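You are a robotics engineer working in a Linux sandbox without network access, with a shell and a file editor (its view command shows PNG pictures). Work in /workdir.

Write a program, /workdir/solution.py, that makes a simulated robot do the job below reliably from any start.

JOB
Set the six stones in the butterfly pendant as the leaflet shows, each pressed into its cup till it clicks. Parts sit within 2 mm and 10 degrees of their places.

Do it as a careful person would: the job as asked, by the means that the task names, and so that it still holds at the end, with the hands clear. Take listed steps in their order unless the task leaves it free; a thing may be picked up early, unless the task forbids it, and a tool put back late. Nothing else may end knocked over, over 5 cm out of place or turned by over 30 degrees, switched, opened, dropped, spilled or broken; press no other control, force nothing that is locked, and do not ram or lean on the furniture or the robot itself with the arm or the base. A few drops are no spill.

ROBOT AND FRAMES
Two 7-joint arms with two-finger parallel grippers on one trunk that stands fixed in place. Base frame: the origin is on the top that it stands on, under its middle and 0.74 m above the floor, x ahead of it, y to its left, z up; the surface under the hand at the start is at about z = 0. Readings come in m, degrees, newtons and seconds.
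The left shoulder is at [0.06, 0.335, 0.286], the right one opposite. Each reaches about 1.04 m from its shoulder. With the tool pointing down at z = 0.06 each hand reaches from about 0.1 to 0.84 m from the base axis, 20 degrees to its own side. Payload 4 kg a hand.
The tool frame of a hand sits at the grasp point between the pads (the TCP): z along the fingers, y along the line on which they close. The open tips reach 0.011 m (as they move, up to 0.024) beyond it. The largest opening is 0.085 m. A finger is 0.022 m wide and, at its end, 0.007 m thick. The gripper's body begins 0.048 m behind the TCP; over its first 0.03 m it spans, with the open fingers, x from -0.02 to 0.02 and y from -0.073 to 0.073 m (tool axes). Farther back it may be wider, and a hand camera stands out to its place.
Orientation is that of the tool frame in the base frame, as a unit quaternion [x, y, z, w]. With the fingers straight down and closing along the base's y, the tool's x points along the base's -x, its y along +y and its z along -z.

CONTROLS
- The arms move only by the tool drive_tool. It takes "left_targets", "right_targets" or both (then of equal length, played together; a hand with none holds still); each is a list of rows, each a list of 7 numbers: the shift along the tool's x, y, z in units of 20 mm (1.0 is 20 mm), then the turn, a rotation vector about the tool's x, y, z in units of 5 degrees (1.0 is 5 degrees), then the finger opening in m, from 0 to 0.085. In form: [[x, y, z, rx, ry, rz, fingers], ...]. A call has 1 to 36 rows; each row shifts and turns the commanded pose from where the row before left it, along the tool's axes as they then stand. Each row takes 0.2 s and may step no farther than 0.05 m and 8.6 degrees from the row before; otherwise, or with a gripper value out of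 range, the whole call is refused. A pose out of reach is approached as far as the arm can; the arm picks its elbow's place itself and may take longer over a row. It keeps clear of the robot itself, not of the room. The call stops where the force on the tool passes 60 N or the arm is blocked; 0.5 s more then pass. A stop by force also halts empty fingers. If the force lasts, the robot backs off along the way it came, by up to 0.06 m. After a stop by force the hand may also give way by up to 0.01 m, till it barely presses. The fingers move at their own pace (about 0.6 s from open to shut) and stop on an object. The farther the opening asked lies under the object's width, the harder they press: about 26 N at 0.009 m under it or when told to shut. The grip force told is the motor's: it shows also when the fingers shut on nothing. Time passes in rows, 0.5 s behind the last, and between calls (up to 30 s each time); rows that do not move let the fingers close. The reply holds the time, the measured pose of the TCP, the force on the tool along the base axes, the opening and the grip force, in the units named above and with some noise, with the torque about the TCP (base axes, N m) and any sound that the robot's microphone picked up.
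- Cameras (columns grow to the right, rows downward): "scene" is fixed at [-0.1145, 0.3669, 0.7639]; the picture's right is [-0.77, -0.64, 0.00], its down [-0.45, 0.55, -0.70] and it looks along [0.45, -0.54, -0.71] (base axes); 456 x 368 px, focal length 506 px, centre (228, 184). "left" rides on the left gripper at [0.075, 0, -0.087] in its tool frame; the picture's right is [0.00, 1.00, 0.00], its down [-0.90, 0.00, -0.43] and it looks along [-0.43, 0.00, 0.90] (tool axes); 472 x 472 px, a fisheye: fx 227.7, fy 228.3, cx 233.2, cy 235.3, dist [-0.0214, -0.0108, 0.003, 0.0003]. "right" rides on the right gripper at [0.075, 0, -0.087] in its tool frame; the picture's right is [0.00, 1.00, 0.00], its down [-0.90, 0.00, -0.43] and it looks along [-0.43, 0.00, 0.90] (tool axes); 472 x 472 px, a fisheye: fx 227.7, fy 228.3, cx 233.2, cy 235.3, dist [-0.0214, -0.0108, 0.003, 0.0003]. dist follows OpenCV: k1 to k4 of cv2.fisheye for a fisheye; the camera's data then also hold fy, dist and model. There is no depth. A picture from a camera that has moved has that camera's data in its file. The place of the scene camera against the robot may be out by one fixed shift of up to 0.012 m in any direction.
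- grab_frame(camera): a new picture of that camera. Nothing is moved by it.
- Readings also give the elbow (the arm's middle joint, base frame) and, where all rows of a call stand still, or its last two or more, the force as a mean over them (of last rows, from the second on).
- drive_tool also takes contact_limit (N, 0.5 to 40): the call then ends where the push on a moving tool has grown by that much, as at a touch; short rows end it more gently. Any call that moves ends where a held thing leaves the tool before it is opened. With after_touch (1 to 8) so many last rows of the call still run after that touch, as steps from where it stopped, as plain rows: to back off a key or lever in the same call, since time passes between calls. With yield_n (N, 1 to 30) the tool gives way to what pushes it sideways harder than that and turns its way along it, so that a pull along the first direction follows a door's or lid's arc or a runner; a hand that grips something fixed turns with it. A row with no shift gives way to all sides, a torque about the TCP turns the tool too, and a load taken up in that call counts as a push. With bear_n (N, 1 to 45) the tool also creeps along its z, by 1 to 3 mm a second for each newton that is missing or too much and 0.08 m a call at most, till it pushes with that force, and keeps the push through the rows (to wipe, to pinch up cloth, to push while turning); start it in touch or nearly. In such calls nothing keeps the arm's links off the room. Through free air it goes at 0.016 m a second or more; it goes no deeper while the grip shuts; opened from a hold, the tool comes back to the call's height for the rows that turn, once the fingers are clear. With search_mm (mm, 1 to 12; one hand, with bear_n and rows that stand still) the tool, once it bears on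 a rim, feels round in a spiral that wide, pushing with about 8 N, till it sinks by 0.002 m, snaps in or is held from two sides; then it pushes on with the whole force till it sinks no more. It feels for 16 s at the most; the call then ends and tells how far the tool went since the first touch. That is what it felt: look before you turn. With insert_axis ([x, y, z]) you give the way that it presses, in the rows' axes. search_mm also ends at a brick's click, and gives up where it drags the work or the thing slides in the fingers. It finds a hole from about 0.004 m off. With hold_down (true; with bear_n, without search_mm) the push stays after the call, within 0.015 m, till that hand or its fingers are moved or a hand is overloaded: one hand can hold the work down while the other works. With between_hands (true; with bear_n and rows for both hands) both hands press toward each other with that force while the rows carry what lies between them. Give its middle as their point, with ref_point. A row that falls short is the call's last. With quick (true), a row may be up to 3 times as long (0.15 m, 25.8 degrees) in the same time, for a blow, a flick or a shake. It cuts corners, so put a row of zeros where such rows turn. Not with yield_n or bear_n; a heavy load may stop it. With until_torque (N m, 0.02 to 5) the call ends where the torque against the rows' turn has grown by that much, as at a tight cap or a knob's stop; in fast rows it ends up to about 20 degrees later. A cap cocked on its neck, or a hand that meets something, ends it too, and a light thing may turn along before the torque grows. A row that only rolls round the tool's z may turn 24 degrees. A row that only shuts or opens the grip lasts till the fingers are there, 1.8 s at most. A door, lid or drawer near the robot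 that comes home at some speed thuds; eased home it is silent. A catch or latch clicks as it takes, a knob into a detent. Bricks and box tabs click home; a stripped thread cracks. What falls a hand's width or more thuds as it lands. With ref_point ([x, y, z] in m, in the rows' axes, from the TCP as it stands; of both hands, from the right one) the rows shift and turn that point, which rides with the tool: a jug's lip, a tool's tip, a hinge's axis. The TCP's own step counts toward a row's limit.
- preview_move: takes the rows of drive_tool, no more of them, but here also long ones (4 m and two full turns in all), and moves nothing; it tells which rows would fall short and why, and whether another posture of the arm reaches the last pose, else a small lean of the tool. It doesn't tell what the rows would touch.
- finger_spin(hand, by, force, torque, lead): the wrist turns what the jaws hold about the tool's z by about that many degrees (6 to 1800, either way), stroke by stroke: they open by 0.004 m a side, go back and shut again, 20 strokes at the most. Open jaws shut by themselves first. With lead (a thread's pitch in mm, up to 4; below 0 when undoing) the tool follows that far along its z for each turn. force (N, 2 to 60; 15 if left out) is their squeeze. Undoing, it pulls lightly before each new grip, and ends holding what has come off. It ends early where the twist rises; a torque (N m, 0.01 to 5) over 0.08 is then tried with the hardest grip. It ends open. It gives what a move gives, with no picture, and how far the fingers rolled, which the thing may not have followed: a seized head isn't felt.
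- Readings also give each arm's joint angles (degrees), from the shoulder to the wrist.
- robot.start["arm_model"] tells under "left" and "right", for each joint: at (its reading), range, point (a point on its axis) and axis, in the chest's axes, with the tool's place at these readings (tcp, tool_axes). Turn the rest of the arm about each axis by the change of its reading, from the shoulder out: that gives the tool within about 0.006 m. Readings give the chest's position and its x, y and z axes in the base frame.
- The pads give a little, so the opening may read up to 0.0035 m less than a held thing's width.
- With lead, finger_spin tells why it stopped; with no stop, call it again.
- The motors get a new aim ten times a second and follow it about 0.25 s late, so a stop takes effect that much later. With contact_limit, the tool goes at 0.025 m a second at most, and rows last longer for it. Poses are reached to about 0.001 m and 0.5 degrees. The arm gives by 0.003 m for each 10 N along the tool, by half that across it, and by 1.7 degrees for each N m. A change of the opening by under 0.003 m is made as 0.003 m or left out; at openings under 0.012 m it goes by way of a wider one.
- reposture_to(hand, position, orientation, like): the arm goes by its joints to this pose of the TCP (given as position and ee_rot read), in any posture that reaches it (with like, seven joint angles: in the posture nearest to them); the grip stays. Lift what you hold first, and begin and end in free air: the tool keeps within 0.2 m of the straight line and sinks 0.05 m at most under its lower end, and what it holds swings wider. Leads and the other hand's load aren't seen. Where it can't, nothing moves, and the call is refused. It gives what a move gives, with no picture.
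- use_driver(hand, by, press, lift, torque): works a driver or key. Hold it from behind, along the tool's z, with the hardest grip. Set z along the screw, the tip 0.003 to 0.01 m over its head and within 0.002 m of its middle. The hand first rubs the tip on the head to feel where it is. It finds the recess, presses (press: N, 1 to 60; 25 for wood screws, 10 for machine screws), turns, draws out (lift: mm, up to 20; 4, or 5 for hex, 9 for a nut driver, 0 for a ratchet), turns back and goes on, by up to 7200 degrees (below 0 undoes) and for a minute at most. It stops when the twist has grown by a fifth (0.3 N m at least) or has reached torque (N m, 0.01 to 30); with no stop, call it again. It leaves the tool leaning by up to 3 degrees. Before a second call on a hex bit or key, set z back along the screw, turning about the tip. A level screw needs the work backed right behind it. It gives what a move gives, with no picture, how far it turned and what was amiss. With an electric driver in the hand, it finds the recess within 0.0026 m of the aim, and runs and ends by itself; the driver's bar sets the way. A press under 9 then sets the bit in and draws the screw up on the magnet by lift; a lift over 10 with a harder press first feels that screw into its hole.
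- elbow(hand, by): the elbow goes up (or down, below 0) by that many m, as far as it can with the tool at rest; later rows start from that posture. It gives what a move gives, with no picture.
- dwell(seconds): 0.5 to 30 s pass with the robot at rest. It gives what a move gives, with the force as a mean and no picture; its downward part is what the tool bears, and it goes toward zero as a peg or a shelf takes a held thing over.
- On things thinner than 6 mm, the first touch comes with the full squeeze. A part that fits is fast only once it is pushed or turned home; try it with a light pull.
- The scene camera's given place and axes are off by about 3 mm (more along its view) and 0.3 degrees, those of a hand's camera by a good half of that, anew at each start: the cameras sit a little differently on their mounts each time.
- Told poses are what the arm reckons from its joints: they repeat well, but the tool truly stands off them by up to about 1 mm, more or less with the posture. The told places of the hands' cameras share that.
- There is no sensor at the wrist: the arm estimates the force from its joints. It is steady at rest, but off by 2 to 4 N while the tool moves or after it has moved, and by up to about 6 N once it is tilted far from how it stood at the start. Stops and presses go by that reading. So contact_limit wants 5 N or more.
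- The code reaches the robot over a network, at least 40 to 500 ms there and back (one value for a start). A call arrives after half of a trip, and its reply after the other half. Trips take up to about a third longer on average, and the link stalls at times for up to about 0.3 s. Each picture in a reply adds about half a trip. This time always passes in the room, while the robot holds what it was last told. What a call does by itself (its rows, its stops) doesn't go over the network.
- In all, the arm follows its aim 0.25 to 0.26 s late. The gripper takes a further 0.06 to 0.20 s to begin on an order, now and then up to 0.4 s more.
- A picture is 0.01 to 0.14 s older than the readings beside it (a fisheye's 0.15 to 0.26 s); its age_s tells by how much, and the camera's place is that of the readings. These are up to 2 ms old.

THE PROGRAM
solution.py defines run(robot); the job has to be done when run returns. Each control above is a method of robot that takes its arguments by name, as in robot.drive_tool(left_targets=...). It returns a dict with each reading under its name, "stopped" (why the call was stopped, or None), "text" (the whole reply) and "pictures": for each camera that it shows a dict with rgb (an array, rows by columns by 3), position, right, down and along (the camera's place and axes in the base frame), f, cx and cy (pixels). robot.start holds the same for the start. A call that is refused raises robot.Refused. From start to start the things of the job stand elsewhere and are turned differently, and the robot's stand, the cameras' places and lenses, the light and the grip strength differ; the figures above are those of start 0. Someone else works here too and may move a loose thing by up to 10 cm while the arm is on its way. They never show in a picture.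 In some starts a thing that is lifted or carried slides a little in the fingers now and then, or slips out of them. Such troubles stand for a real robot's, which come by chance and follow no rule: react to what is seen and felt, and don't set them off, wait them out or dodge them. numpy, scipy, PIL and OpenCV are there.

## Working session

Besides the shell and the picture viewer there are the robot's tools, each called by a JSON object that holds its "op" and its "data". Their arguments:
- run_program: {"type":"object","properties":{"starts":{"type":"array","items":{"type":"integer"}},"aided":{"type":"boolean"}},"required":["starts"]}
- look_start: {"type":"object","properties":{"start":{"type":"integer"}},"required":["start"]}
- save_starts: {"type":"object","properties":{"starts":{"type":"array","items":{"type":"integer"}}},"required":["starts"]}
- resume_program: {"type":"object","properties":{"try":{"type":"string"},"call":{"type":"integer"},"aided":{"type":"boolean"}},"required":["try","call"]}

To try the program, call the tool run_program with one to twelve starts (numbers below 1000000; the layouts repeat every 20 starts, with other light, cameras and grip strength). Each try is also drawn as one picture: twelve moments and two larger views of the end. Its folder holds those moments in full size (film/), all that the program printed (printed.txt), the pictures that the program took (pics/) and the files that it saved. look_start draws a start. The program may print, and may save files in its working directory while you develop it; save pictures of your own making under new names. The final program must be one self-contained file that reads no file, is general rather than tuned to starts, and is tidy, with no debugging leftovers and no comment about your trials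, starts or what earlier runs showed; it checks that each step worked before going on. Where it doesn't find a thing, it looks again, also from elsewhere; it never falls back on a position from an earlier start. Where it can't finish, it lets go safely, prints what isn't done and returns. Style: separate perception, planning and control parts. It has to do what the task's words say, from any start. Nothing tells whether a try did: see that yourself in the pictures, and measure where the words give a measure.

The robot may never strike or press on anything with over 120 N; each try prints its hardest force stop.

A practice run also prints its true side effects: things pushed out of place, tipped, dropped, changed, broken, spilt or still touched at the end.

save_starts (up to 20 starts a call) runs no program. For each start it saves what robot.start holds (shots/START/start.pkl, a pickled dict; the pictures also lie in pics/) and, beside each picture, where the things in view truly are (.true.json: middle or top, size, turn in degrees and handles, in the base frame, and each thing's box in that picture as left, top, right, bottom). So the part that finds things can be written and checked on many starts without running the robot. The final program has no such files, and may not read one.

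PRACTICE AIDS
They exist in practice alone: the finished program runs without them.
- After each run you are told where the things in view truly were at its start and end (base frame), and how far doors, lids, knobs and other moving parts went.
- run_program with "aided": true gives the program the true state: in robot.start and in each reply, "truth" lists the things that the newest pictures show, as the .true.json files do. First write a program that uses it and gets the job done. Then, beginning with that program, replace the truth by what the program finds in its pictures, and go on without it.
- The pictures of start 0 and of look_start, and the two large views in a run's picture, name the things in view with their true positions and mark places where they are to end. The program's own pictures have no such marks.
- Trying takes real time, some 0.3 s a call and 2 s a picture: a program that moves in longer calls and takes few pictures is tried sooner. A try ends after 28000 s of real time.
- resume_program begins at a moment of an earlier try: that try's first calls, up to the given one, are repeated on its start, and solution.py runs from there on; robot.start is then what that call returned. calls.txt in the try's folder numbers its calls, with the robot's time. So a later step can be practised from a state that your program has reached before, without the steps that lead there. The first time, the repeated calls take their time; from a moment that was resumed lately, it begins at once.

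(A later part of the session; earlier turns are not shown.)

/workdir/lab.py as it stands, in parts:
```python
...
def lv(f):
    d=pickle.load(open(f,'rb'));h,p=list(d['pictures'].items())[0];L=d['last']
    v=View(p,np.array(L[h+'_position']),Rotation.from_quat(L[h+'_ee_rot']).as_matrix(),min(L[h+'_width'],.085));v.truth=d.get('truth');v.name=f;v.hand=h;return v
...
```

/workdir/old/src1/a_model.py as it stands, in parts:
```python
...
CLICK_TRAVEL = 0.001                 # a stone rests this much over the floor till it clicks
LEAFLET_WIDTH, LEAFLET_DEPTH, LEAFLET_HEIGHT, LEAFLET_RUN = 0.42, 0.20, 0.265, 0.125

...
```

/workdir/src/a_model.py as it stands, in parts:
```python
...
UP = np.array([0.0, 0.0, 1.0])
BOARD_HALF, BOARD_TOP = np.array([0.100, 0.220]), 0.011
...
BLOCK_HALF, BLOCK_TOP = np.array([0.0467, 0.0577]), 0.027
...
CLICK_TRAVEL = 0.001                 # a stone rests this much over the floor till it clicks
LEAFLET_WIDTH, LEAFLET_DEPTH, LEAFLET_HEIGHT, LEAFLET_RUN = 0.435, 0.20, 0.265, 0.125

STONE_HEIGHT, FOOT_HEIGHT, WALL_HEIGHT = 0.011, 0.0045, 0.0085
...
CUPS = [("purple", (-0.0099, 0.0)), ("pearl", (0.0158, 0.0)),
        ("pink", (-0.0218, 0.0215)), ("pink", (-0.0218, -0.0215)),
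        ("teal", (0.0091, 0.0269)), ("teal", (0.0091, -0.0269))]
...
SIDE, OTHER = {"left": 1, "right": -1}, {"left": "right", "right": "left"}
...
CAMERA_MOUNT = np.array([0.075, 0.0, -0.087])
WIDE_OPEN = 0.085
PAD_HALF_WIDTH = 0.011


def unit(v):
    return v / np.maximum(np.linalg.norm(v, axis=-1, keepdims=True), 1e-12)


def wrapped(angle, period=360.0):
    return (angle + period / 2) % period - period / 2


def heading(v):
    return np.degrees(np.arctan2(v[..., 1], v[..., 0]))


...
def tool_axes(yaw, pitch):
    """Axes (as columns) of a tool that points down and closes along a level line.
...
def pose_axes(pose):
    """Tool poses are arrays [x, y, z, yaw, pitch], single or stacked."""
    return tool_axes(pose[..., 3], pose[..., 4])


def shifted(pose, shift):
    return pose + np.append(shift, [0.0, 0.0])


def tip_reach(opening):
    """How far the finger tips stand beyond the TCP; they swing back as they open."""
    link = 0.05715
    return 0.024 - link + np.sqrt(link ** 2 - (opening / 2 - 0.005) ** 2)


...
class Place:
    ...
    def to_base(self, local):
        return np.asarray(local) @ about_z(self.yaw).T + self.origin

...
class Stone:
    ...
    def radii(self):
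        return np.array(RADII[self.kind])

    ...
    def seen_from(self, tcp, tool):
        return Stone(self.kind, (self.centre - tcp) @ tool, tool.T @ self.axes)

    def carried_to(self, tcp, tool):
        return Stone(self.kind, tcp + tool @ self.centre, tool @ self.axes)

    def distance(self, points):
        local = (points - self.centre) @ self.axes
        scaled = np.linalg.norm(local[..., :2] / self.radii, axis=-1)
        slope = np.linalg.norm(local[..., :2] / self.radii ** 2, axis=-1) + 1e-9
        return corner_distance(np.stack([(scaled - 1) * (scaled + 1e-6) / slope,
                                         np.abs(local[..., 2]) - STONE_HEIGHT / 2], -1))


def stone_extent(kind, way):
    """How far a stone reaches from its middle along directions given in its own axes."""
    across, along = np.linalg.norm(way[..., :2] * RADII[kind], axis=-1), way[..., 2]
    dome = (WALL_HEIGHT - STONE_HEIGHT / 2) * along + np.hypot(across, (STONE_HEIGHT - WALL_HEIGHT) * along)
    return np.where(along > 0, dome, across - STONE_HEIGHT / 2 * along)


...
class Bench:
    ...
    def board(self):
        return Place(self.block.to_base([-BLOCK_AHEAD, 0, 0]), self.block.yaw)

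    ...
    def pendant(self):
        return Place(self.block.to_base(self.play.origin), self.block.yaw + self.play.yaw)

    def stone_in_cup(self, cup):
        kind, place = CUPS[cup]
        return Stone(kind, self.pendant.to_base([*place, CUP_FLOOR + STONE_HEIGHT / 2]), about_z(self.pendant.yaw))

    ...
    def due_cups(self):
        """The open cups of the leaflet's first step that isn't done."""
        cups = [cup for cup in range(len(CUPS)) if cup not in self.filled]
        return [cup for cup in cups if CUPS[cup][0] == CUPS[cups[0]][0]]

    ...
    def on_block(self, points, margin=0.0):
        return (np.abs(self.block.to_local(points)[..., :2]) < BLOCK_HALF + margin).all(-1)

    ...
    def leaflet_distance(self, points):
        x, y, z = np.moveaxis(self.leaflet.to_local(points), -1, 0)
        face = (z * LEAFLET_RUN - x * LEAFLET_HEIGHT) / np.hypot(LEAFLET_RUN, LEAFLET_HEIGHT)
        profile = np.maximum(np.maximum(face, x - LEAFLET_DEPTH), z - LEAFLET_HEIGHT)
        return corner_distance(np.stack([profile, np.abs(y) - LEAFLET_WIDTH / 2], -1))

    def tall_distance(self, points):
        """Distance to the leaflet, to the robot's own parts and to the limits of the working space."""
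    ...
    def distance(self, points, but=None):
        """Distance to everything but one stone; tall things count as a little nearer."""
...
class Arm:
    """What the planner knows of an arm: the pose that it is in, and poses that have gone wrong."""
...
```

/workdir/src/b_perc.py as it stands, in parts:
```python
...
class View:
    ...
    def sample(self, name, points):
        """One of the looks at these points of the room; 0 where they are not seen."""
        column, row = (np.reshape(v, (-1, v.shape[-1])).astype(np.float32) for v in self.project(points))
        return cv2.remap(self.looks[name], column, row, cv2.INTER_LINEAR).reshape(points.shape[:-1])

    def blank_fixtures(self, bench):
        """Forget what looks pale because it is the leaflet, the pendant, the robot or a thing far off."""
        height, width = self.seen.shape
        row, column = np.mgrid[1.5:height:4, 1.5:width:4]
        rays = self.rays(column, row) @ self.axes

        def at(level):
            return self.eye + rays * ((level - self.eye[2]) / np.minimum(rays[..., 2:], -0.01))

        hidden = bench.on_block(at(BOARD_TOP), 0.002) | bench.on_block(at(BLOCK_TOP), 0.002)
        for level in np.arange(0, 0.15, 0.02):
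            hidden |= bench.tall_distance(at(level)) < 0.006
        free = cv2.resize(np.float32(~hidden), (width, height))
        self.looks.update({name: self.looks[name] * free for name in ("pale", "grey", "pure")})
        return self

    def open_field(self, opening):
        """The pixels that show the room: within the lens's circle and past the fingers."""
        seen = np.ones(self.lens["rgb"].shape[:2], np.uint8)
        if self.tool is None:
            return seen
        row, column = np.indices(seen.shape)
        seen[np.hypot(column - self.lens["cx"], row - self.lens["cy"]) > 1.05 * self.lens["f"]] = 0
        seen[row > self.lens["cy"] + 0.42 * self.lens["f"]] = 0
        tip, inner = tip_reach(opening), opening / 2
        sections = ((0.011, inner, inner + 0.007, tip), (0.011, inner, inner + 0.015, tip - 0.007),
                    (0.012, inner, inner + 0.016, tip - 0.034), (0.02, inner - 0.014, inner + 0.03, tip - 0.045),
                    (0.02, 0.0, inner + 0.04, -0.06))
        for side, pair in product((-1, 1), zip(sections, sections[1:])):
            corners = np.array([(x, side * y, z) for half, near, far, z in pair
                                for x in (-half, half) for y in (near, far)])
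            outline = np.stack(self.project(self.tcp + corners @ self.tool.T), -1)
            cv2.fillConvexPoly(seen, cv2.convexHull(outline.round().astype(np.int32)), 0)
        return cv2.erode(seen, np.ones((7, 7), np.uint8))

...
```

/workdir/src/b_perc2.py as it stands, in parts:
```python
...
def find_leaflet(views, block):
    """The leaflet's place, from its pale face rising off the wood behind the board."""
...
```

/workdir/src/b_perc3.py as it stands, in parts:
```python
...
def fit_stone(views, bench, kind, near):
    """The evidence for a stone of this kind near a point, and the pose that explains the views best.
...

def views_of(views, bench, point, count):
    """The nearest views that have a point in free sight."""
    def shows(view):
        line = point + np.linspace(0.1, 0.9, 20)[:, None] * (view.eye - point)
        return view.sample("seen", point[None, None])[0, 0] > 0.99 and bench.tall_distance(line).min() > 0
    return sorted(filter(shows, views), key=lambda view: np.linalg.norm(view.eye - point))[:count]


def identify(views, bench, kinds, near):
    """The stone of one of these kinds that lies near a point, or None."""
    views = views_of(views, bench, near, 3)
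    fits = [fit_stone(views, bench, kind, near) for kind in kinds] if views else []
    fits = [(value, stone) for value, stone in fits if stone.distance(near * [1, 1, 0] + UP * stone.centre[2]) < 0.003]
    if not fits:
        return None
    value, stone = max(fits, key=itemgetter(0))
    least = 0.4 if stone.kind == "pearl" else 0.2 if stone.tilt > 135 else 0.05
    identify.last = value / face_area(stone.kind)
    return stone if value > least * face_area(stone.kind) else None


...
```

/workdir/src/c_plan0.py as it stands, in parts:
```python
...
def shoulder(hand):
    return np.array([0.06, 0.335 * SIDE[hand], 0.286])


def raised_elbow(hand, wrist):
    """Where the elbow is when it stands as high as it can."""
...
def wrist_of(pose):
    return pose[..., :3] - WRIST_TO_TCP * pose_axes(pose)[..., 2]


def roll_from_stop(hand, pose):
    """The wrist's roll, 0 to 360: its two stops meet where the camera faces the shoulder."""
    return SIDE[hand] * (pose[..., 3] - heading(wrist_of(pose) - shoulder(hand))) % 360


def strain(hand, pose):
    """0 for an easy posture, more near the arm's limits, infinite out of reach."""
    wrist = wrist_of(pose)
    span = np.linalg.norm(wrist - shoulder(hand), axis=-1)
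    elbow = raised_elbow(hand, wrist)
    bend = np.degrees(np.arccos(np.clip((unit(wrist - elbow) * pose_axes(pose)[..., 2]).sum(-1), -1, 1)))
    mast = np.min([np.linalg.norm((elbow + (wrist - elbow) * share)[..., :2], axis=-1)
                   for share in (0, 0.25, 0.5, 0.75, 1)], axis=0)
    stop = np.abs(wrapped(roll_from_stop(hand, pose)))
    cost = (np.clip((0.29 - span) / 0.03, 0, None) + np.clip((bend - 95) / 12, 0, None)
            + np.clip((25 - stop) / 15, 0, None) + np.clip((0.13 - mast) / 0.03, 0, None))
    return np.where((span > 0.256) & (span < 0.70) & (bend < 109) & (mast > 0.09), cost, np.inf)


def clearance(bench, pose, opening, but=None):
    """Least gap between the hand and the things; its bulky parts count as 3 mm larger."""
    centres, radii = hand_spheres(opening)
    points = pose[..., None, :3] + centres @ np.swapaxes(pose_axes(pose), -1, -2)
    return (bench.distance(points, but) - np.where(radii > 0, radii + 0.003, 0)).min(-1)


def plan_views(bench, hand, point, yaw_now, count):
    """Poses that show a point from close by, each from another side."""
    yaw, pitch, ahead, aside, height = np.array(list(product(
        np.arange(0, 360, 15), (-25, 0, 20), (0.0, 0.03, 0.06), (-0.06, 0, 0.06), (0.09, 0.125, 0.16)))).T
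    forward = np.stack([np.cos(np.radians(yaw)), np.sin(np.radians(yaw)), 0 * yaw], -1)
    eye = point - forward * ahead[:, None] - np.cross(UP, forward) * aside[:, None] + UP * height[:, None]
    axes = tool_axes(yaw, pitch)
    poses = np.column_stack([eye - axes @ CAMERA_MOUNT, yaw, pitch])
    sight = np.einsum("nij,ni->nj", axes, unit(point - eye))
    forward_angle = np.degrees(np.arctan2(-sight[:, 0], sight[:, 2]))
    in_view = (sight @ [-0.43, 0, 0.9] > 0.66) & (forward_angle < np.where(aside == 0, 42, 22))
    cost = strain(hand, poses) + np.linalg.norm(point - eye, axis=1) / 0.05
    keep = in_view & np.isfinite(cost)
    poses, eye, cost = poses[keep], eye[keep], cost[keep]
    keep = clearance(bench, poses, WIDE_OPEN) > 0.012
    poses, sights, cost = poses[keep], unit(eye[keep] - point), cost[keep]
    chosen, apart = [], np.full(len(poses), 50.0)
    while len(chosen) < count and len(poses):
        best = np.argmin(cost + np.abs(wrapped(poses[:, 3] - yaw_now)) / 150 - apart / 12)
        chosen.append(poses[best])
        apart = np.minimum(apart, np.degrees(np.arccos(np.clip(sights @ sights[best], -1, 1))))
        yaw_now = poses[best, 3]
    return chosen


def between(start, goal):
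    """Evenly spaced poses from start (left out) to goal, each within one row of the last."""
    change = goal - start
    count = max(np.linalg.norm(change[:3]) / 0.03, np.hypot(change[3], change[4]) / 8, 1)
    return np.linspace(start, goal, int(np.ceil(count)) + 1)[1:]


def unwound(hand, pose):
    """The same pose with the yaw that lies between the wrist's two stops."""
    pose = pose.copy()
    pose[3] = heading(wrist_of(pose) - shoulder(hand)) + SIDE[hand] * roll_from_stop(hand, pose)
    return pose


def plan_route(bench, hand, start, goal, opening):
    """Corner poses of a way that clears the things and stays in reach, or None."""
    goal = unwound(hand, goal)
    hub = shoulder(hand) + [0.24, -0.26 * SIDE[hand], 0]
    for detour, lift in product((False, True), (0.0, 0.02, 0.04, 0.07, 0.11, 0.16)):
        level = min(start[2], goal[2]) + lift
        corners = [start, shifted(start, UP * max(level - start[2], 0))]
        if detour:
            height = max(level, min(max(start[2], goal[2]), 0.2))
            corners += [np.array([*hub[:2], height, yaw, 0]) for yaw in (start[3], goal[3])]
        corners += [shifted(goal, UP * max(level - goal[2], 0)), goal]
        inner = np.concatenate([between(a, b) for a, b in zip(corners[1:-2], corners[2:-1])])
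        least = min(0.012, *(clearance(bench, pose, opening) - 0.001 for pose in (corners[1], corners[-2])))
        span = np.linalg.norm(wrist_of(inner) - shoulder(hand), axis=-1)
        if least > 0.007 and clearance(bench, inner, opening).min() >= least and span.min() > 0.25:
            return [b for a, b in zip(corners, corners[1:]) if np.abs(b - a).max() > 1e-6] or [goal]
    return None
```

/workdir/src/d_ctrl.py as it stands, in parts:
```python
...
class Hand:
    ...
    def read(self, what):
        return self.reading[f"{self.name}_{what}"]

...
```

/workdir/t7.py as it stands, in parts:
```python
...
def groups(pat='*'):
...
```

```bash
cd /workdir && python3 - <<'E'
s=open('src/a_model.py').read()
s=s.replace("= 0.435, 0.20, 0.265, 0.125","= 0.42, 0.20, 0.265, 0.125")
s=s.replace("np.abs(y) - LEAFLET_WIDTH / 2], -1))","np.abs(y) - LEAFLET_WIDTH / 2 - 0.01], -1))")
open('src/a_model.py','w').write(s)
s=open('src/b_perc.py').read()
i=s.index('    def blank_fixtures');j=s.index('    def open_field')
s=s[:i]+'''    def blank_fixtures(self, bench):
        """Blank what the leaflet and the robot hide, and what only looks pale because it is a fixture."""
        height, width = self.seen.shape
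        row, column = np.mgrid[1.5:height:4, 1.5:width:4]
        rays = self.rays(column, row) @ self.axes

        def at(level):
            return self.eye + rays * ((level - self.eye[2]) / np.minimum(rays[..., 2:], -0.01))

        hidden = np.any([bench.tall_distance(at(level)) < 0.004 for level in np.arange(0.015, 0.15, 0.02)], axis=0)
        fixture = ((bench.tall_distance(at(0)) < 0.006)
                   | bench.on_block(at(BOARD_TOP), 0.002) | bench.on_block(at(BLOCK_TOP), 0.002))
        for names, blank in ((list(self.looks), hidden), (("pale", "grey", "pure"), fixture)):
            kept = cv2.resize(np.float32(~blank), (width, height))
            self.looks.update({name: self.looks[name] * kept for name in names})
        return self

'''+s[j:]
open('src/b_perc.py','w').write(s)
s=open('src/b_perc3.py').read()
i=s.index('def views_of');j=s.index('def identify')
s=s[:i]+s[j:]
s=s.replace('''    views = views_of(views, bench, near, 3)
''','''    views = [view for view in views if view.sample("seen", near[None, None]) > 0.99]
    views = sorted(views, key=lambda view: np.linalg.norm(view.eye - near))[:4]
''')
open('src/b_perc3.py','w').write(s)

s=open('src/c_plan0.py').read()
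i=s.index('def plan_views');j=s.index('def between')
s=s[:i]+'''def effort(arm, poses):
    """The cost of taking these poses: their strain, the turn to them, and their likeness to failed ones."""
    cost = strain(arm.name, poses) + np.abs(wrapped(poses[..., 3] - arm.aim[3])) / 200
    for failed in arm.shunned:
        change = poses - failed
        apart = np.linalg.norm(change[..., :3], axis=-1) / 0.06 + np.hypot(wrapped(change[..., 3]), change[..., 4]) / 40
        cost += 6 * np.clip(1 - apart, 0, None)
    return cost


def stances(*choices):
    """Ways to look at a point: the tool's yaw and pitch; how far ahead of, beside and under the camera it lies."""
    return np.array(list(product(*choices)), float)


SURVEY_STANCES = stances(range(-20, 21, 10), [0], [0.045], [0], [0.3])
SEARCH_STANCES = stances(range(0, 360, 20), (0, 20), (0.0, 0.05, 0.1), [0], (0.17, 0.2))
PENDANT_STANCES = stances(range(0, 360, 15), [0], [0.03], [0], [0.14])
CLOSE_STANCES = stances(range(0, 360, 15), (-25, 0, 20), (0.0, 0.03, 0.06), (-0.06, 0, 0.06), (0.09, 0.125, 0.16))


def plan_view(bench, arm, point, choices, eyes):
    """A pose that shows a point from close by and from another side than these eyes did, or None."""
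    yaw, pitch, ahead, aside, height = choices.T
    forward = np.stack([np.cos(np.radians(yaw)), np.sin(np.radians(yaw)), 0 * yaw], -1)
    eye = point - forward * ahead[:, None] - np.cross(UP, forward) * aside[:, None] + UP * height[:, None]
    axes = tool_axes(yaw, pitch)
    poses = np.column_stack([eye - axes @ CAMERA_MOUNT, yaw, pitch])
    sight = np.einsum("nij,ni->nj", axes, unit(point - eye))
    forward_angle = np.degrees(np.arctan2(-sight[:, 0], sight[:, 2]))
    in_view = (sight @ [-0.43, 0, 0.9] > 0.66) & (forward_angle < np.where(aside == 0, 42, 22))
    cost = effort(arm, poses) + np.linalg.norm(point - eye, axis=1) / 0.05
    if eyes:
        likeness = (unit(eye - point) @ unit(np.array(eyes) - point).T).max(1)
        cost -= np.minimum(np.degrees(np.arccos(np.clip(likeness, -1, 1))), 50) / 12
    keep = in_view & np.isfinite(cost)
    poses, cost = poses[keep], cost[keep]
    keep = (clearance(bench, poses, WIDE_OPEN) > 0.012) & (clearance(bench, poses, 0.02) > 0.009)
    return poses[keep][cost[keep].argmin()] if keep.any() else None


'''+s[j:]
i=s.index('def plan_route')
s=s[:i]+'''def plan_route(bench, arm, goal, opening):
    """The poses of a low way that clears the things and stays in reach, or None."""
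    start, goal = arm.aim, unwound(arm.name, goal)
    hub = shoulder(arm.name)[:2] + [0.24, -0.26 * SIDE[arm.name]]
    for turning_point, lift in product((None, goal[:2], start[:2], hub), (0.0, 0.015, 0.035, 0.065, 0.11, 0.16)):
        level = min(start[2], goal[2]) + lift
        corners = [shifted(start, UP * max(level - start[2], 0)), shifted(goal, UP * max(level - goal[2], 0))]
        if turning_point is not None:
            corners[1:1] = [np.array([*turning_point, level, yaw, 0]) for yaw in (start[3], goal[3])]
        least = min(0.016, clearance(bench, np.array([corners[0], corners[-1]]), opening).min() - 0.001)
        inner = path_through(corners)
        if (least > 0.007 and clearance(bench, inner, opening).min() >= least
                and in_reach(arm.name, inner, slack=0.006).all()):
            return path_through([start, *corners, goal])
    return None
'''
s=s.replace('''def unwound(''','''def path_through(corners):
    legs = [between(a, b) for a, b in zip(corners, corners[1:]) if np.abs(b - a).max() > 1e-6]
    return np.concatenate(legs or [[corners[-1]]])


def unwound(''')
i=s.index('def strain');j=s.index('def clearance')
s=s[:i]+'''def posture(hand, pose):
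    """The span from shoulder to wrist, the wrist's bend, and the forearm's distance from the trunk."""
    wrist = wrist_of(pose)
    elbow = raised_elbow(hand, wrist)
    bend = np.degrees(np.arccos(np.clip((unit(wrist - elbow) * pose_axes(pose)[..., 2]).sum(-1), -1, 1)))
    trunk = np.min([np.linalg.norm((elbow + (wrist - elbow) * share)[..., :2], axis=-1)
                    for share in np.linspace(0, 1, 5)], axis=0)
    return np.linalg.norm(wrist - shoulder(hand), axis=-1), bend, trunk


def in_reach(hand, pose, slack=0.0):
    span, bend, trunk = posture(hand, pose)
    return (span > 0.256 - slack) & (span < 0.70 + slack) & (bend < 109 + 500 * slack) & (trunk > 0.09 - slack)


def strain(hand, pose):
    """0 for an easy posture, more near the arm's limits, infinite out of reach."""
    span, bend, trunk = posture(hand, pose)
    stop = np.abs(wrapped(roll_from_stop(hand, pose)))
    excess = np.clip([(0.29 - span) / 0.03, (bend - 95) / 12, (25 - stop) / 10, (0.13 - trunk) / 0.03], 0, None)
    return np.where(in_reach(hand, pose), excess.sum(0), np.inf)


'''+s[j:]
open('src/c_plan0.py','w').write(s)
E
cat > src/c_plan1.py <<'E'


@dataclass
class Grasp:
    """A tool pose that takes a stone, and the stone as the hand then holds it (in the tool frame)."""
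    pose: np.ndarray
    held: Stone
    width: float
    skew: float                      # of the closing line from the nearest way that holds the stone still
    cost: float
    put_pitch: float = None          # at which to put it on the felt; None: it goes straight into a cup


def crowding(bench, poses, width, spare, but=None):
    """The cost of a tight place for fingers that go between this width and a spare opening."""
    def tight(gap):
        return np.where(gap > 0.001, (np.clip(0.004 - gap, 0, None) / 0.0015) ** 2, np.inf)

    gap = np.minimum(clearance(bench, poses, width, but), clearance(bench, poses, width + spare, but))
    return tight(gap) + tight(clearance(bench, shifted(poses, UP * 0.003), width + spare, but))


def pad_contacts(stone, way):
    """Where a pad touches a stone from a direction given in the stone's axes, from its middle."""
    rim = unit(way[:2] * stone.radii) * stone.radii * (abs(way[2]) < 0.95)
    heights = np.linspace(WALL_HEIGHT * (way[2] > 0.2), WALL_HEIGHT * (way[2] > -0.2), 5) - STONE_HEIGHT / 2
    return np.column_stack([np.tile(rim, (5, 1)), heights]) @ stone.axes.T


def list_grasps(bench, arm, stone, pitches, depths, most_skew):
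    """The grasps that hold a stone well enough and clear all else."""
    pitch, along, depth = np.array(list(product(pitches, np.linspace(-0.0075, 0.0075, 7), depths))).T
    lined_up = heading(stone.axes.T[np.abs(stone.axes[2]) < 0.99])[:, None] + np.arange(0, 360, 90)
    grasps = []
    for yaw in np.unique(np.append(np.arange(0, 360, 10), lined_up).round(1) % 360):
        way = tool_axes(yaw, 0)[:, 1] @ stone.axes
        aligned = np.abs(way) if stone.oval else [np.hypot(*way[:2]), abs(way[2])]
        skew = np.degrees(np.arccos(min(max(aligned), 1)))
        if skew > most_skew:
            continue
        width = float(stone_extent(stone.kind, way) + stone_extent(stone.kind, -way))
        axes = tool_axes(yaw, pitch)
        middle = np.column_stack([along, 0 * along, tip_reach(width) - depth])
        poses = np.column_stack([stone.centre - np.einsum("nij,nj->ni", axes, middle), 0 * pitch + yaw, pitch])
        contacts = np.array([pad_contacts(stone, side * way) @ axes + middle[:, None] for side in (-1, 1)])
        hold = np.minimum(PAD_HALF_WIDTH - np.abs(contacts[..., 0]), tip_reach(width) - contacts[..., 2]).max(2).min(0)
        cost = (effort(arm, poses) + (np.clip(0.005 - hold, 0, None) / 0.002) ** 2 + np.abs(along) / 0.006
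                + np.abs(pitch) / 50 + min(skew / 4, 5) + 3 * (stone.oval and abs(way[0]) > 0.9))
        keep = (hold > 0.0024) & np.isfinite(cost)
        poses, cost = poses[keep], cost[keep] + crowding(bench, poses[keep], width, GRIP_SPARE, stone)
        grasps += [Grasp(pose, stone.seen_from(pose[:3], pose_axes(pose)), width, skew, value)
                   for pose, value in zip(poses, cost) if np.isfinite(value)]
    return sorted(grasps, key=attrgetter("cost"))


def poses_placing(held, centres, yaws, pitch):
    """The tool poses that bring a held stone's middle to these places."""
    return np.column_stack([centres - tool_axes(yaws, pitch) @ held.centre, yaws, np.full(len(yaws), pitch)])


def poses_setting(bench, held, cup):
    """The tool poses in which a held stone rests in a cup, ready to be pressed."""
    lined_up = bench.pendant.yaw - heading(tool_axes(0, 0) @ held.axes[:, 0])
    yaws = lined_up + np.array([0, 180]) if held.oval else np.arange(0, 360, 5)
    return poses_placing(held, bench.stone_in_cup(cup).centre + UP * CLICK_TRAVEL, yaws, 0)


def plan_setting(bench, arm, grasp):
    """The cost, the tool pose and the cup of the best way to set a held stone."""
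    options = []
    for cup in bench.due_cups():
        poses = poses_setting(bench, grasp.held, cup)
        cost = effort(arm, poses) + crowding(bench, poses, grasp.width, RELEASE_SPARE)
        options.append((cost.min(), poses[cost.argmin()], cup))
    return min(options, key=itemgetter(0))


def landing(stone, up, middle, width):
    """For a held stone with this up direction in the tool frame: that direction in its own axes, and how far
    the finger tips keep it above a level surface."""
    way = up @ stone
    lowest_tip = tip_reach(width) * up[..., 2] - PAD_HALF_WIDTH * np.abs(up[..., 0])
    return way, (middle * up).sum(-1) - lowest_tip + 0.0015


def plan_staging(bench, arm, grasp, pitch):
    """The tool pose that puts a held stone on a free part of the felt at this pitch, or None."""
    held, up = grasp.held, tool_axes(0, pitch)[2]
    height = stone_extent(held.kind, -up @ held.axes) + fall_height([grasp], np.array([pitch]))[0, 0]
    x, y, yaw = np.array(list(product((-0.055, 0, 0.055), (-0.17, -0.135, -0.1, 0.1, 0.135, 0.17),
                                      range(0, 360, 15)))).T
    centres = bench.board.to_base(np.column_stack([x, y, 0 * x + BOARD_TOP + height]))
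    poses = poses_placing(held, centres, yaw, pitch)
    room = np.min([np.ones(len(poses))] + [stone.distance(centres) for stone in bench.loose], axis=0)
    cost = (effort(arm, poses) + np.linalg.norm(poses[:, :2] - arm.aim[:2], axis=1) / 0.2
            + np.clip(0.06 - room, 0, None) / 0.01 + np.abs(x) / 0.1)
    keep = (room > 0.03) & np.isfinite(cost)
    poses, cost = poses[keep], cost[keep]
    keep = clearance(bench, shifted(poses, UP * 0.004), grasp.width + GRIP_SPARE) > 0.005
    return poses[keep][cost[keep].argmin()] if keep.any() else None


def fall_height(grasps, pitches):
    """How far the finger tips keep the held stone off a level surface, for each grasp and pitch."""
    up = tool_axes(0, pitches)[:, 2]
    middles, axes = np.array([grasp.held.centre for grasp in grasps]), np.array([grasp.held.axes for grasp in grasps])
    lowest_tip = tip_reach(np.array([[grasp.width] for grasp in grasps])) * up[:, 2] - PAD_HALF_WIDTH * np.abs(up[:, 0])
    return np.clip(middles @ up.T - lowest_tip + 0.0015 - stone_extent(grasps[0].held.kind, -up @ axes), 0, None)


def plan_righting(bench, arm, stone, grasps):
    """The best of these grasps for moving a stone to the open felt, with the pitch that leaves it there
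    on its foot; failing that on its side if it was upside down, or else as it was."""
    pitches = np.arange(-40, 73, 4)
    up = tool_axes(0, pitches)[:, 2] @ np.array([grasp.held.axes for grasp in grasps])
    tilt = np.degrees(np.arccos(np.clip(up[..., 2], -1, 1)))
    foot = 1 / np.maximum(np.linalg.norm(unit(up[..., :2]) / stone.radii, axis=-1), 1 / stone.radii[0])
    safe_tilt = np.degrees(np.arctan2(foot, STONE_HEIGHT / 2)) - 18
    pick_pitch, skew, cost = np.array([[grasp.pose[4], grasp.skew, grasp.cost] for grasp in grasps]).T[..., None]
    outcome = np.where(np.abs(pitches - pick_pitch) < 1, 25, np.inf)
    outcome = np.where((skew < 12) & (np.abs(tilt - 90) < 8) & (stone.tilt > 110), 8 + np.abs(tilt - 90) / 2, outcome)
    outcome = np.where((skew < 12) & (tilt < safe_tilt), 3 * (tilt / safe_tilt) ** 2, outcome)
    cost = cost + outcome + (fall_height(grasps, pitches) / 0.002) ** 2 + (pitches / 55) ** 2
    bench = replace(bench, loose=[other for other in bench.loose if other is not stone])
    while np.isfinite(cost.min()):
        row, column = np.unravel_index(cost.argmin(), cost.shape)
        if plan_staging(bench, arm, grasps[row], pitches[column]) is not None:
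            return replace(grasps[row], cost=cost[row, column], put_pitch=pitches[column])
        cost[:, column] = np.inf
    return None


def plan_pick(bench, arm, stone):
    """The best grasp for bringing a stone a step nearer to its cup, or None."""
    on_felt = abs(stone.base - BOARD_TOP) < 0.001
    if stone.tilt < 3 and (on_felt or stone.base < 0.001 and stone.kind != "pearl"):
        best_at_offset = {}
        for grasp in list_grasps(bench, arm, stone, [0], [0], 0.5):
            if grasp.width < 2 * stone.radii[1] + 0.001 and grasp.cost < 9:
                best_at_offset.setdefault(round(grasp.held.centre[0], 4), grasp)
        others = replace(bench, loose=[other for other in bench.loose if other is not stone])
        options = [replace(grasp, cost=grasp.cost + plan_setting(others, arm, grasp)[0])
                   for grasp in best_at_offset.values()]
        if options:
            best = min(options, key=attrgetter("cost"))
            return best if np.isfinite(best.cost) else None
    for most_skew in (12, 90):
        grasps = list_grasps(bench, arm, stone, np.arange(-40, 41, 8), np.arange(-0.002, 0.0101, 0.0015), most_skew)
        best = plan_righting(bench, arm, stone, grasps) if grasps else None
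        if best:
            return replace(best, cost=best.cost + 8)
    return None
E
python3 - <<'E'
s=open('/workdir/src/c_plan1.py').read()
i=s.index('def landing');j=s.index('def plan_staging')
s=s[:i]+s[j:]
i=s.index('def fall_height');j=s.index('def plan_righting')
fh=s[i:j];s=s[:i]+s[j:]
s=s.replace('def plan_staging',fh+'def plan_staging',1)
open('/workdir/src/c_plan1.py','w').write(s)
s=open('/workdir/src/a_model.py').read()
s=s.replace("PAD_HALF_WIDTH = 0.011\n","PAD_HALF_WIDTH = 0.011\nGRIP_SPARE, RELEASE_SPARE = 0.006, 0.004     # by which the fingers open wider than a stone\n")
open('/workdir/src/a_model.py','w').write(s)
E
cat > t13.py <<'E'
from t7 import *
for run,n,k,V,B,t in groups():
    S=[lv(f) for f in sorted(glob.glob(f'{run}/snap*survey_{V[0].hand}.pkl'))];B.leaflet=find_leaflet(S,B.block)
    e,s=fit_stone(V,B,k,np.array(t['centre']));B.loose=[s]
    B.filled=[c for c in range(6) if c<[x[0] for x in CUPS].index(k)]
    for h in SIDE:
        B.idle=OTHER[h];arm=Arm(h,np.array([*s.centre,0,0]));t0=time.time();g=plan_pick(B,arm,s)
        o=f'{run[-7:]} {n} {s.tilt:.0f} {h[0]} {time.time()-t0:.1f}s '
        if g:
            o+=f'cost {g.cost:.1f} pose {g.pose.round(3)} along/depth {g.held.centre[0]*1e3:.1f} {(tip_reach(g.width)-g.held.centre[2])*1e3:.1f} w {g.width*1e3:.1f} skew {g.skew:.0f} '
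            B2=replace(B,loose=[])
            if g.put_pitch is None: c,p,cup=plan_setting(B2,arm,g);o+=f'set {c:.1f} yaw {p[3]:.0f} cup {cup} gap {clearance(B2,shifted(p,UP*.002),g.width+.004)*1e3:.1f}'
            else:
                p=plan_staging(B2,arm,g,g.put_pitch);o+=f'put {p.round(3)} tilt {g.held.carried_to(p[:3],pose_axes(p)).tilt:.0f} fall {fall_height([g],np.array([g.put_pitch]))[0,0]*1e3:.1f}'
        print(o)
E
python3 t13.py 2>&1 | sed 's/  */ /g'
```

```text
_start6 purple0 0 l 0.0s cost 1.3 pose [ 0.412 0.099 0.04 299.5 0. ] along/depth 0.0 0.0 w 12.0 skew 0 set 0.0 yaw 0 cup 0 gap 5.9
_start6 purple0 0 r 0.0s cost 1.3 pose [ 0.412 0.099 0.04 299.5 0. ] along/depth 0.0 0.0 w 12.0 skew 0 set 0.0 yaw 0 cup 0 gap 5.9
_start6 teal3 180 l 5.9s cost 19.8 pose [ 0.4 0.186 0.029 300. -16. ] along/depth 0.0 -0.5 w 24.0 skew 0 put [ 0.341 0.125 0.031 60. 72. ] tilt 92 fall 0.0
_start6 teal3 180 r 5.1s cost 19.9 pose [ 0.402 0.173 0.029 80. -16. ] along/depth 0.0 -0.5 w 24.0 skew 0 put [ 0.391 0.083 0.031 285. 72. ] tilt 92 fall 0.0
_start6 pearl1 0 l 3.4s cost 8.2 pose [ 0.202 -0.213 0.028 0. 0. ] along/depth 0.0 1.0 w 12.0 skew 0 put [ 0.33 -0.2 0.039 0. 0. ] tilt 0 fall 0.0
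_start6 pearl1 0 r 1.4s cost 10.7 pose [ 0.205 -0.213 0.03 0. 24. ] along/depth -7.5 1.0 w 12.0 skew 0 put [ 0.331 -0.2 0.041 345. 20. ] tilt 4 fall 0.0
_start6 teal2 0 l 0.5s cost 1.8 pose [ 0.418 -0.116 0.04 0. 0. ] along/depth 2.5 0.0 w 24.0 skew 0 set 0.4 yaw 55 cup 4 gap 3.7
_start6 teal2 0 r 0.5s cost 1.8 pose [ 0.418 -0.116 0.04 0. 0. ] along/depth 2.5 0.0 w 24.0 skew 0 set 0.3 yaw 305 cup 5 gap 3.7
_start6 pink5 0 l 0.4s cost 1.3 pose [ 0.279 -0.236 0.04 0. 0. ] along/depth 0.0 0.0 w 18.0 skew 0 set 0.3 yaw 60 cup 3 gap 4.5
_start6 pink5 0 r 0.1s cost 4.3 pose [ 0.286 -0.232 0.04 210. 0. ] along/depth -7.5 0.0 w 18.0 skew 0 set 0.2 yaw 330 cup 2 gap 4.5
start13 pearl1 0 l 1.3s cost 10.8 pose [ 0.143 0.175 0.041 340. 24. ] along/depth -7.5 1.0 w 12.0 skew 0 put [ 0.23 0.185 0.041 0. 20. ] tilt 4 fall 0.0
start13 pearl1 0 r 0.2s cost 1.6 pose [0.141 0.175 0.04 0. 0. ] along/depth 0.0 0.0 w 12.0 skew 0 set 0.1 yaw 0 cup 1 gap 5.0
start13 purple0 90 l 1.0s cost 20.1 pose [ 0.347 0.175 0.028 190. 8. ] along/depth -7.5 2.5 w 28.3 skew 2 put [ 0.239 0.2 0.032 60. 72. ] tilt 26 fall 0.0
start13 purple0 90 r 1.0s cost 20.1 pose [ 0.347 0.175 0.028 190. 8. ] along/depth -7.5 2.5 w 28.3 skew 2 put [ 0.289 0.238 0.032 285. 72. ] tilt 26 fall 0.0
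start14 pearl1 0 l 4.0s cost 9.5 pose [ 0.216 -0.115 0.028 0. 0. ] along/depth -5.0 1.0 w 12.0 skew 0 put [ 0.326 -0.164 0.039 0. 0. ] tilt 0 fall 0.0
start14 pearl1 0 r 3.0s cost 9.7 pose [ 0.217 -0.115 0.029 0. 8. ] along/depth -7.5 1.0 w 12.0 skew 0 put [ 0.327 -0.164 0.04 0. 8. ] tilt 0 fall 0.0
start14 teal3 57 l 1.2s cost 10.4 pose [ 0.443 -0.055 0.034 359.4 24. ] along/depth -2.5 1.0 w 24.0 skew 0 put [ 0.32 0.036 0.039 0. -20. ] tilt 13 fall 0.0
start14 teal3 57 r 1.3s cost 10.4 pose [ 0.443 -0.055 0.034 359.4 24. ] along/depth -2.5 1.0 w 24.0 skew 0 put [ 0.32 0.036 0.039 0. -20. ] tilt 13 fall 0.0
start15 pearl1 0 l 0.2s cost 1.1 pose [ 0.155 -0.077 0.04 0. 0. ] along/depth 0.0 0.0 w 12.0 skew 0 set 0.1 yaw 0 cup 1 gap 5.0
start15 pearl1 0 r 0.2s cost 1.4 pose [ 0.155 -0.077 0.04 0. 0. ] along/depth 0.0 0.0 w 12.0 skew 0 set 0.1 yaw 0 cup 1 gap 5.0
start15 pink4 60 l 1.0s cost 18.7 pose [ 0.117 0.047 0.031 170.4 -8. ] along/depth 7.5 4.0 w 19.0 skew 8 put [ 0.233 0.041 0.04 240. -40. ] tilt 28 fall 0.0
start15 pink4 60 r 0.7s cost 18.7 pose [ 0.117 0.047 0.031 170.4 -8. ] along/depth 7.5 4.0 w 19.0 skew 8 put [ 0.228 0.042 0.04 285. -40. ] tilt 28 fall 0.0
start17 pearl1 0 l 3.5s cost 9.1 pose [ 0.166 -0.08 0.028 0. 0. ] along/depth -5.0 1.0 w 12.0 skew 0 put [ 0.276 -0.065 0.039 0. 0. ] tilt 0 fall 0.0
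start17 pearl1 0 r 2.7s cost 9.4 pose [ 0.166 -0.08 0.028 0. 0. ] along/depth -5.0 1.0 w 12.0 skew 0 put [ 0.276 -0.065 0.039 0. 0. ] tilt 0 fall 0.0
start17 teal2 180 l 5.9s cost 19.5 pose [ 0.4 0.147 0.029 0. -16. ] along/depth -0.0 -0.5 w 24.0 skew 0 put [ 0.292 0.155 0.031 60. 72. ] tilt 92 fall 0.0
start17 teal2 180 r 5.3s cost 19.5 pose [ 0.4 0.147 0.029 0. -16. ] along/depth -0.0 -0.5 w 24.0 skew 0 put [ 0.342 0.183 0.031 285. 72. ] tilt 92 fall 0.0
start18 pearl1 90 l 1.0s cost 14.4 pose [ 0.158 -0.074 0.027 185.3 0. ] along/depth -5.0 2.5 w 12.0 skew 0 put [ 0.289 0.102 0.03 60. 72. ] tilt 18 fall 0.9
start18 pearl1 90 r 0.9s cost 14.6 pose [ 0.158 -0.074 0.027 185.3 0. ] along/depth -5.0 2.5 w 12.0 skew 0 put [ 0.289 -0.131 0.03 300. 72. ] tilt 18 fall 0.9
_start4 pearl1 0 l 0.2s cost 1.4 pose [0.295 0.194 0.04 0. 0. ] along/depth 0.0 0.0 w 12.0 skew 0 set 0.1 yaw 0 cup 1 gap 5.0
_start4 pearl1 0 r 0.2s cost 1.1 pose [0.295 0.194 0.04 0. 0. ] along/depth 0.0 0.0 w 12.0 skew 0 set 0.1 yaw 0 cup 1 gap 5.0
_start4 teal2 42 l 1.3s cost 10.5 pose [0.446 0.19 0.03 0. 0. ] along/depth 7.5 4.0 w 24.2 skew 2 put [ 0.328 0.182 0.039 45. -32. ] tilt 10 fall 0.0
_start4 teal2 42 r 1.0s cost 10.1 pose [ 0.446 0.19 0.032 357.7 0. ] along/depth 7.5 2.5 w 24.0 skew 0 put [ 0.326 0.184 0.04 15. -32. ] tilt 10 fall 0.0
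_start4 teal3 38 l 1.4s cost 10.5 pose [0.447 0.236 0.03 2. 0. ] along/depth 7.5 4.0 w 24.0 skew 0 put [ 0.328 0.182 0.038 45. -32. ] tilt 6 fall 0.0
_start4 teal3 38 r 0.9s cost 9.6 pose [0.447 0.236 0.03 2. 0. ] along/depth 7.5 4.0 w 24.0 skew 0 put [ 0.327 0.219 0.038 15. -32. ] tilt 6 fall 0.0
_start4 pink4 55 l 1.0s cost 10.2 pose [ 0.305 0.326 0.029 89.3 40. ] along/depth -2.5 1.0 w 18.0 skew 0 put [ 0.329 0.248 0.039 75. -12. ] tilt 3 fall 0.0
_start4 pink4 55 r 0.6s cost 11.0 pose [ 0.305 0.317 0.031 269.3 8. ] along/depth -7.5 4.0 w 18.0 skew 0 put [ 0.338 0.247 0.036 315. 52. ] tilt 11 fall 0.0
_start4 pink5 0 l 0.4s cost 1.3 pose [ 0.195 -0.121 0.029 0. 0. ] along/depth 0.0 0.0 w 18.0 skew 0 set 0.3 yaw 60 cup 3 gap 4.5
_start4 pink5 0 r 0.4s cost 2.4 pose [ 0.195 -0.121 0.029 0. 0. ] along/depth 0.0 0.0 w 18.0 skew 0 set 0.3 yaw 300 cup 2 gap 4.5
```

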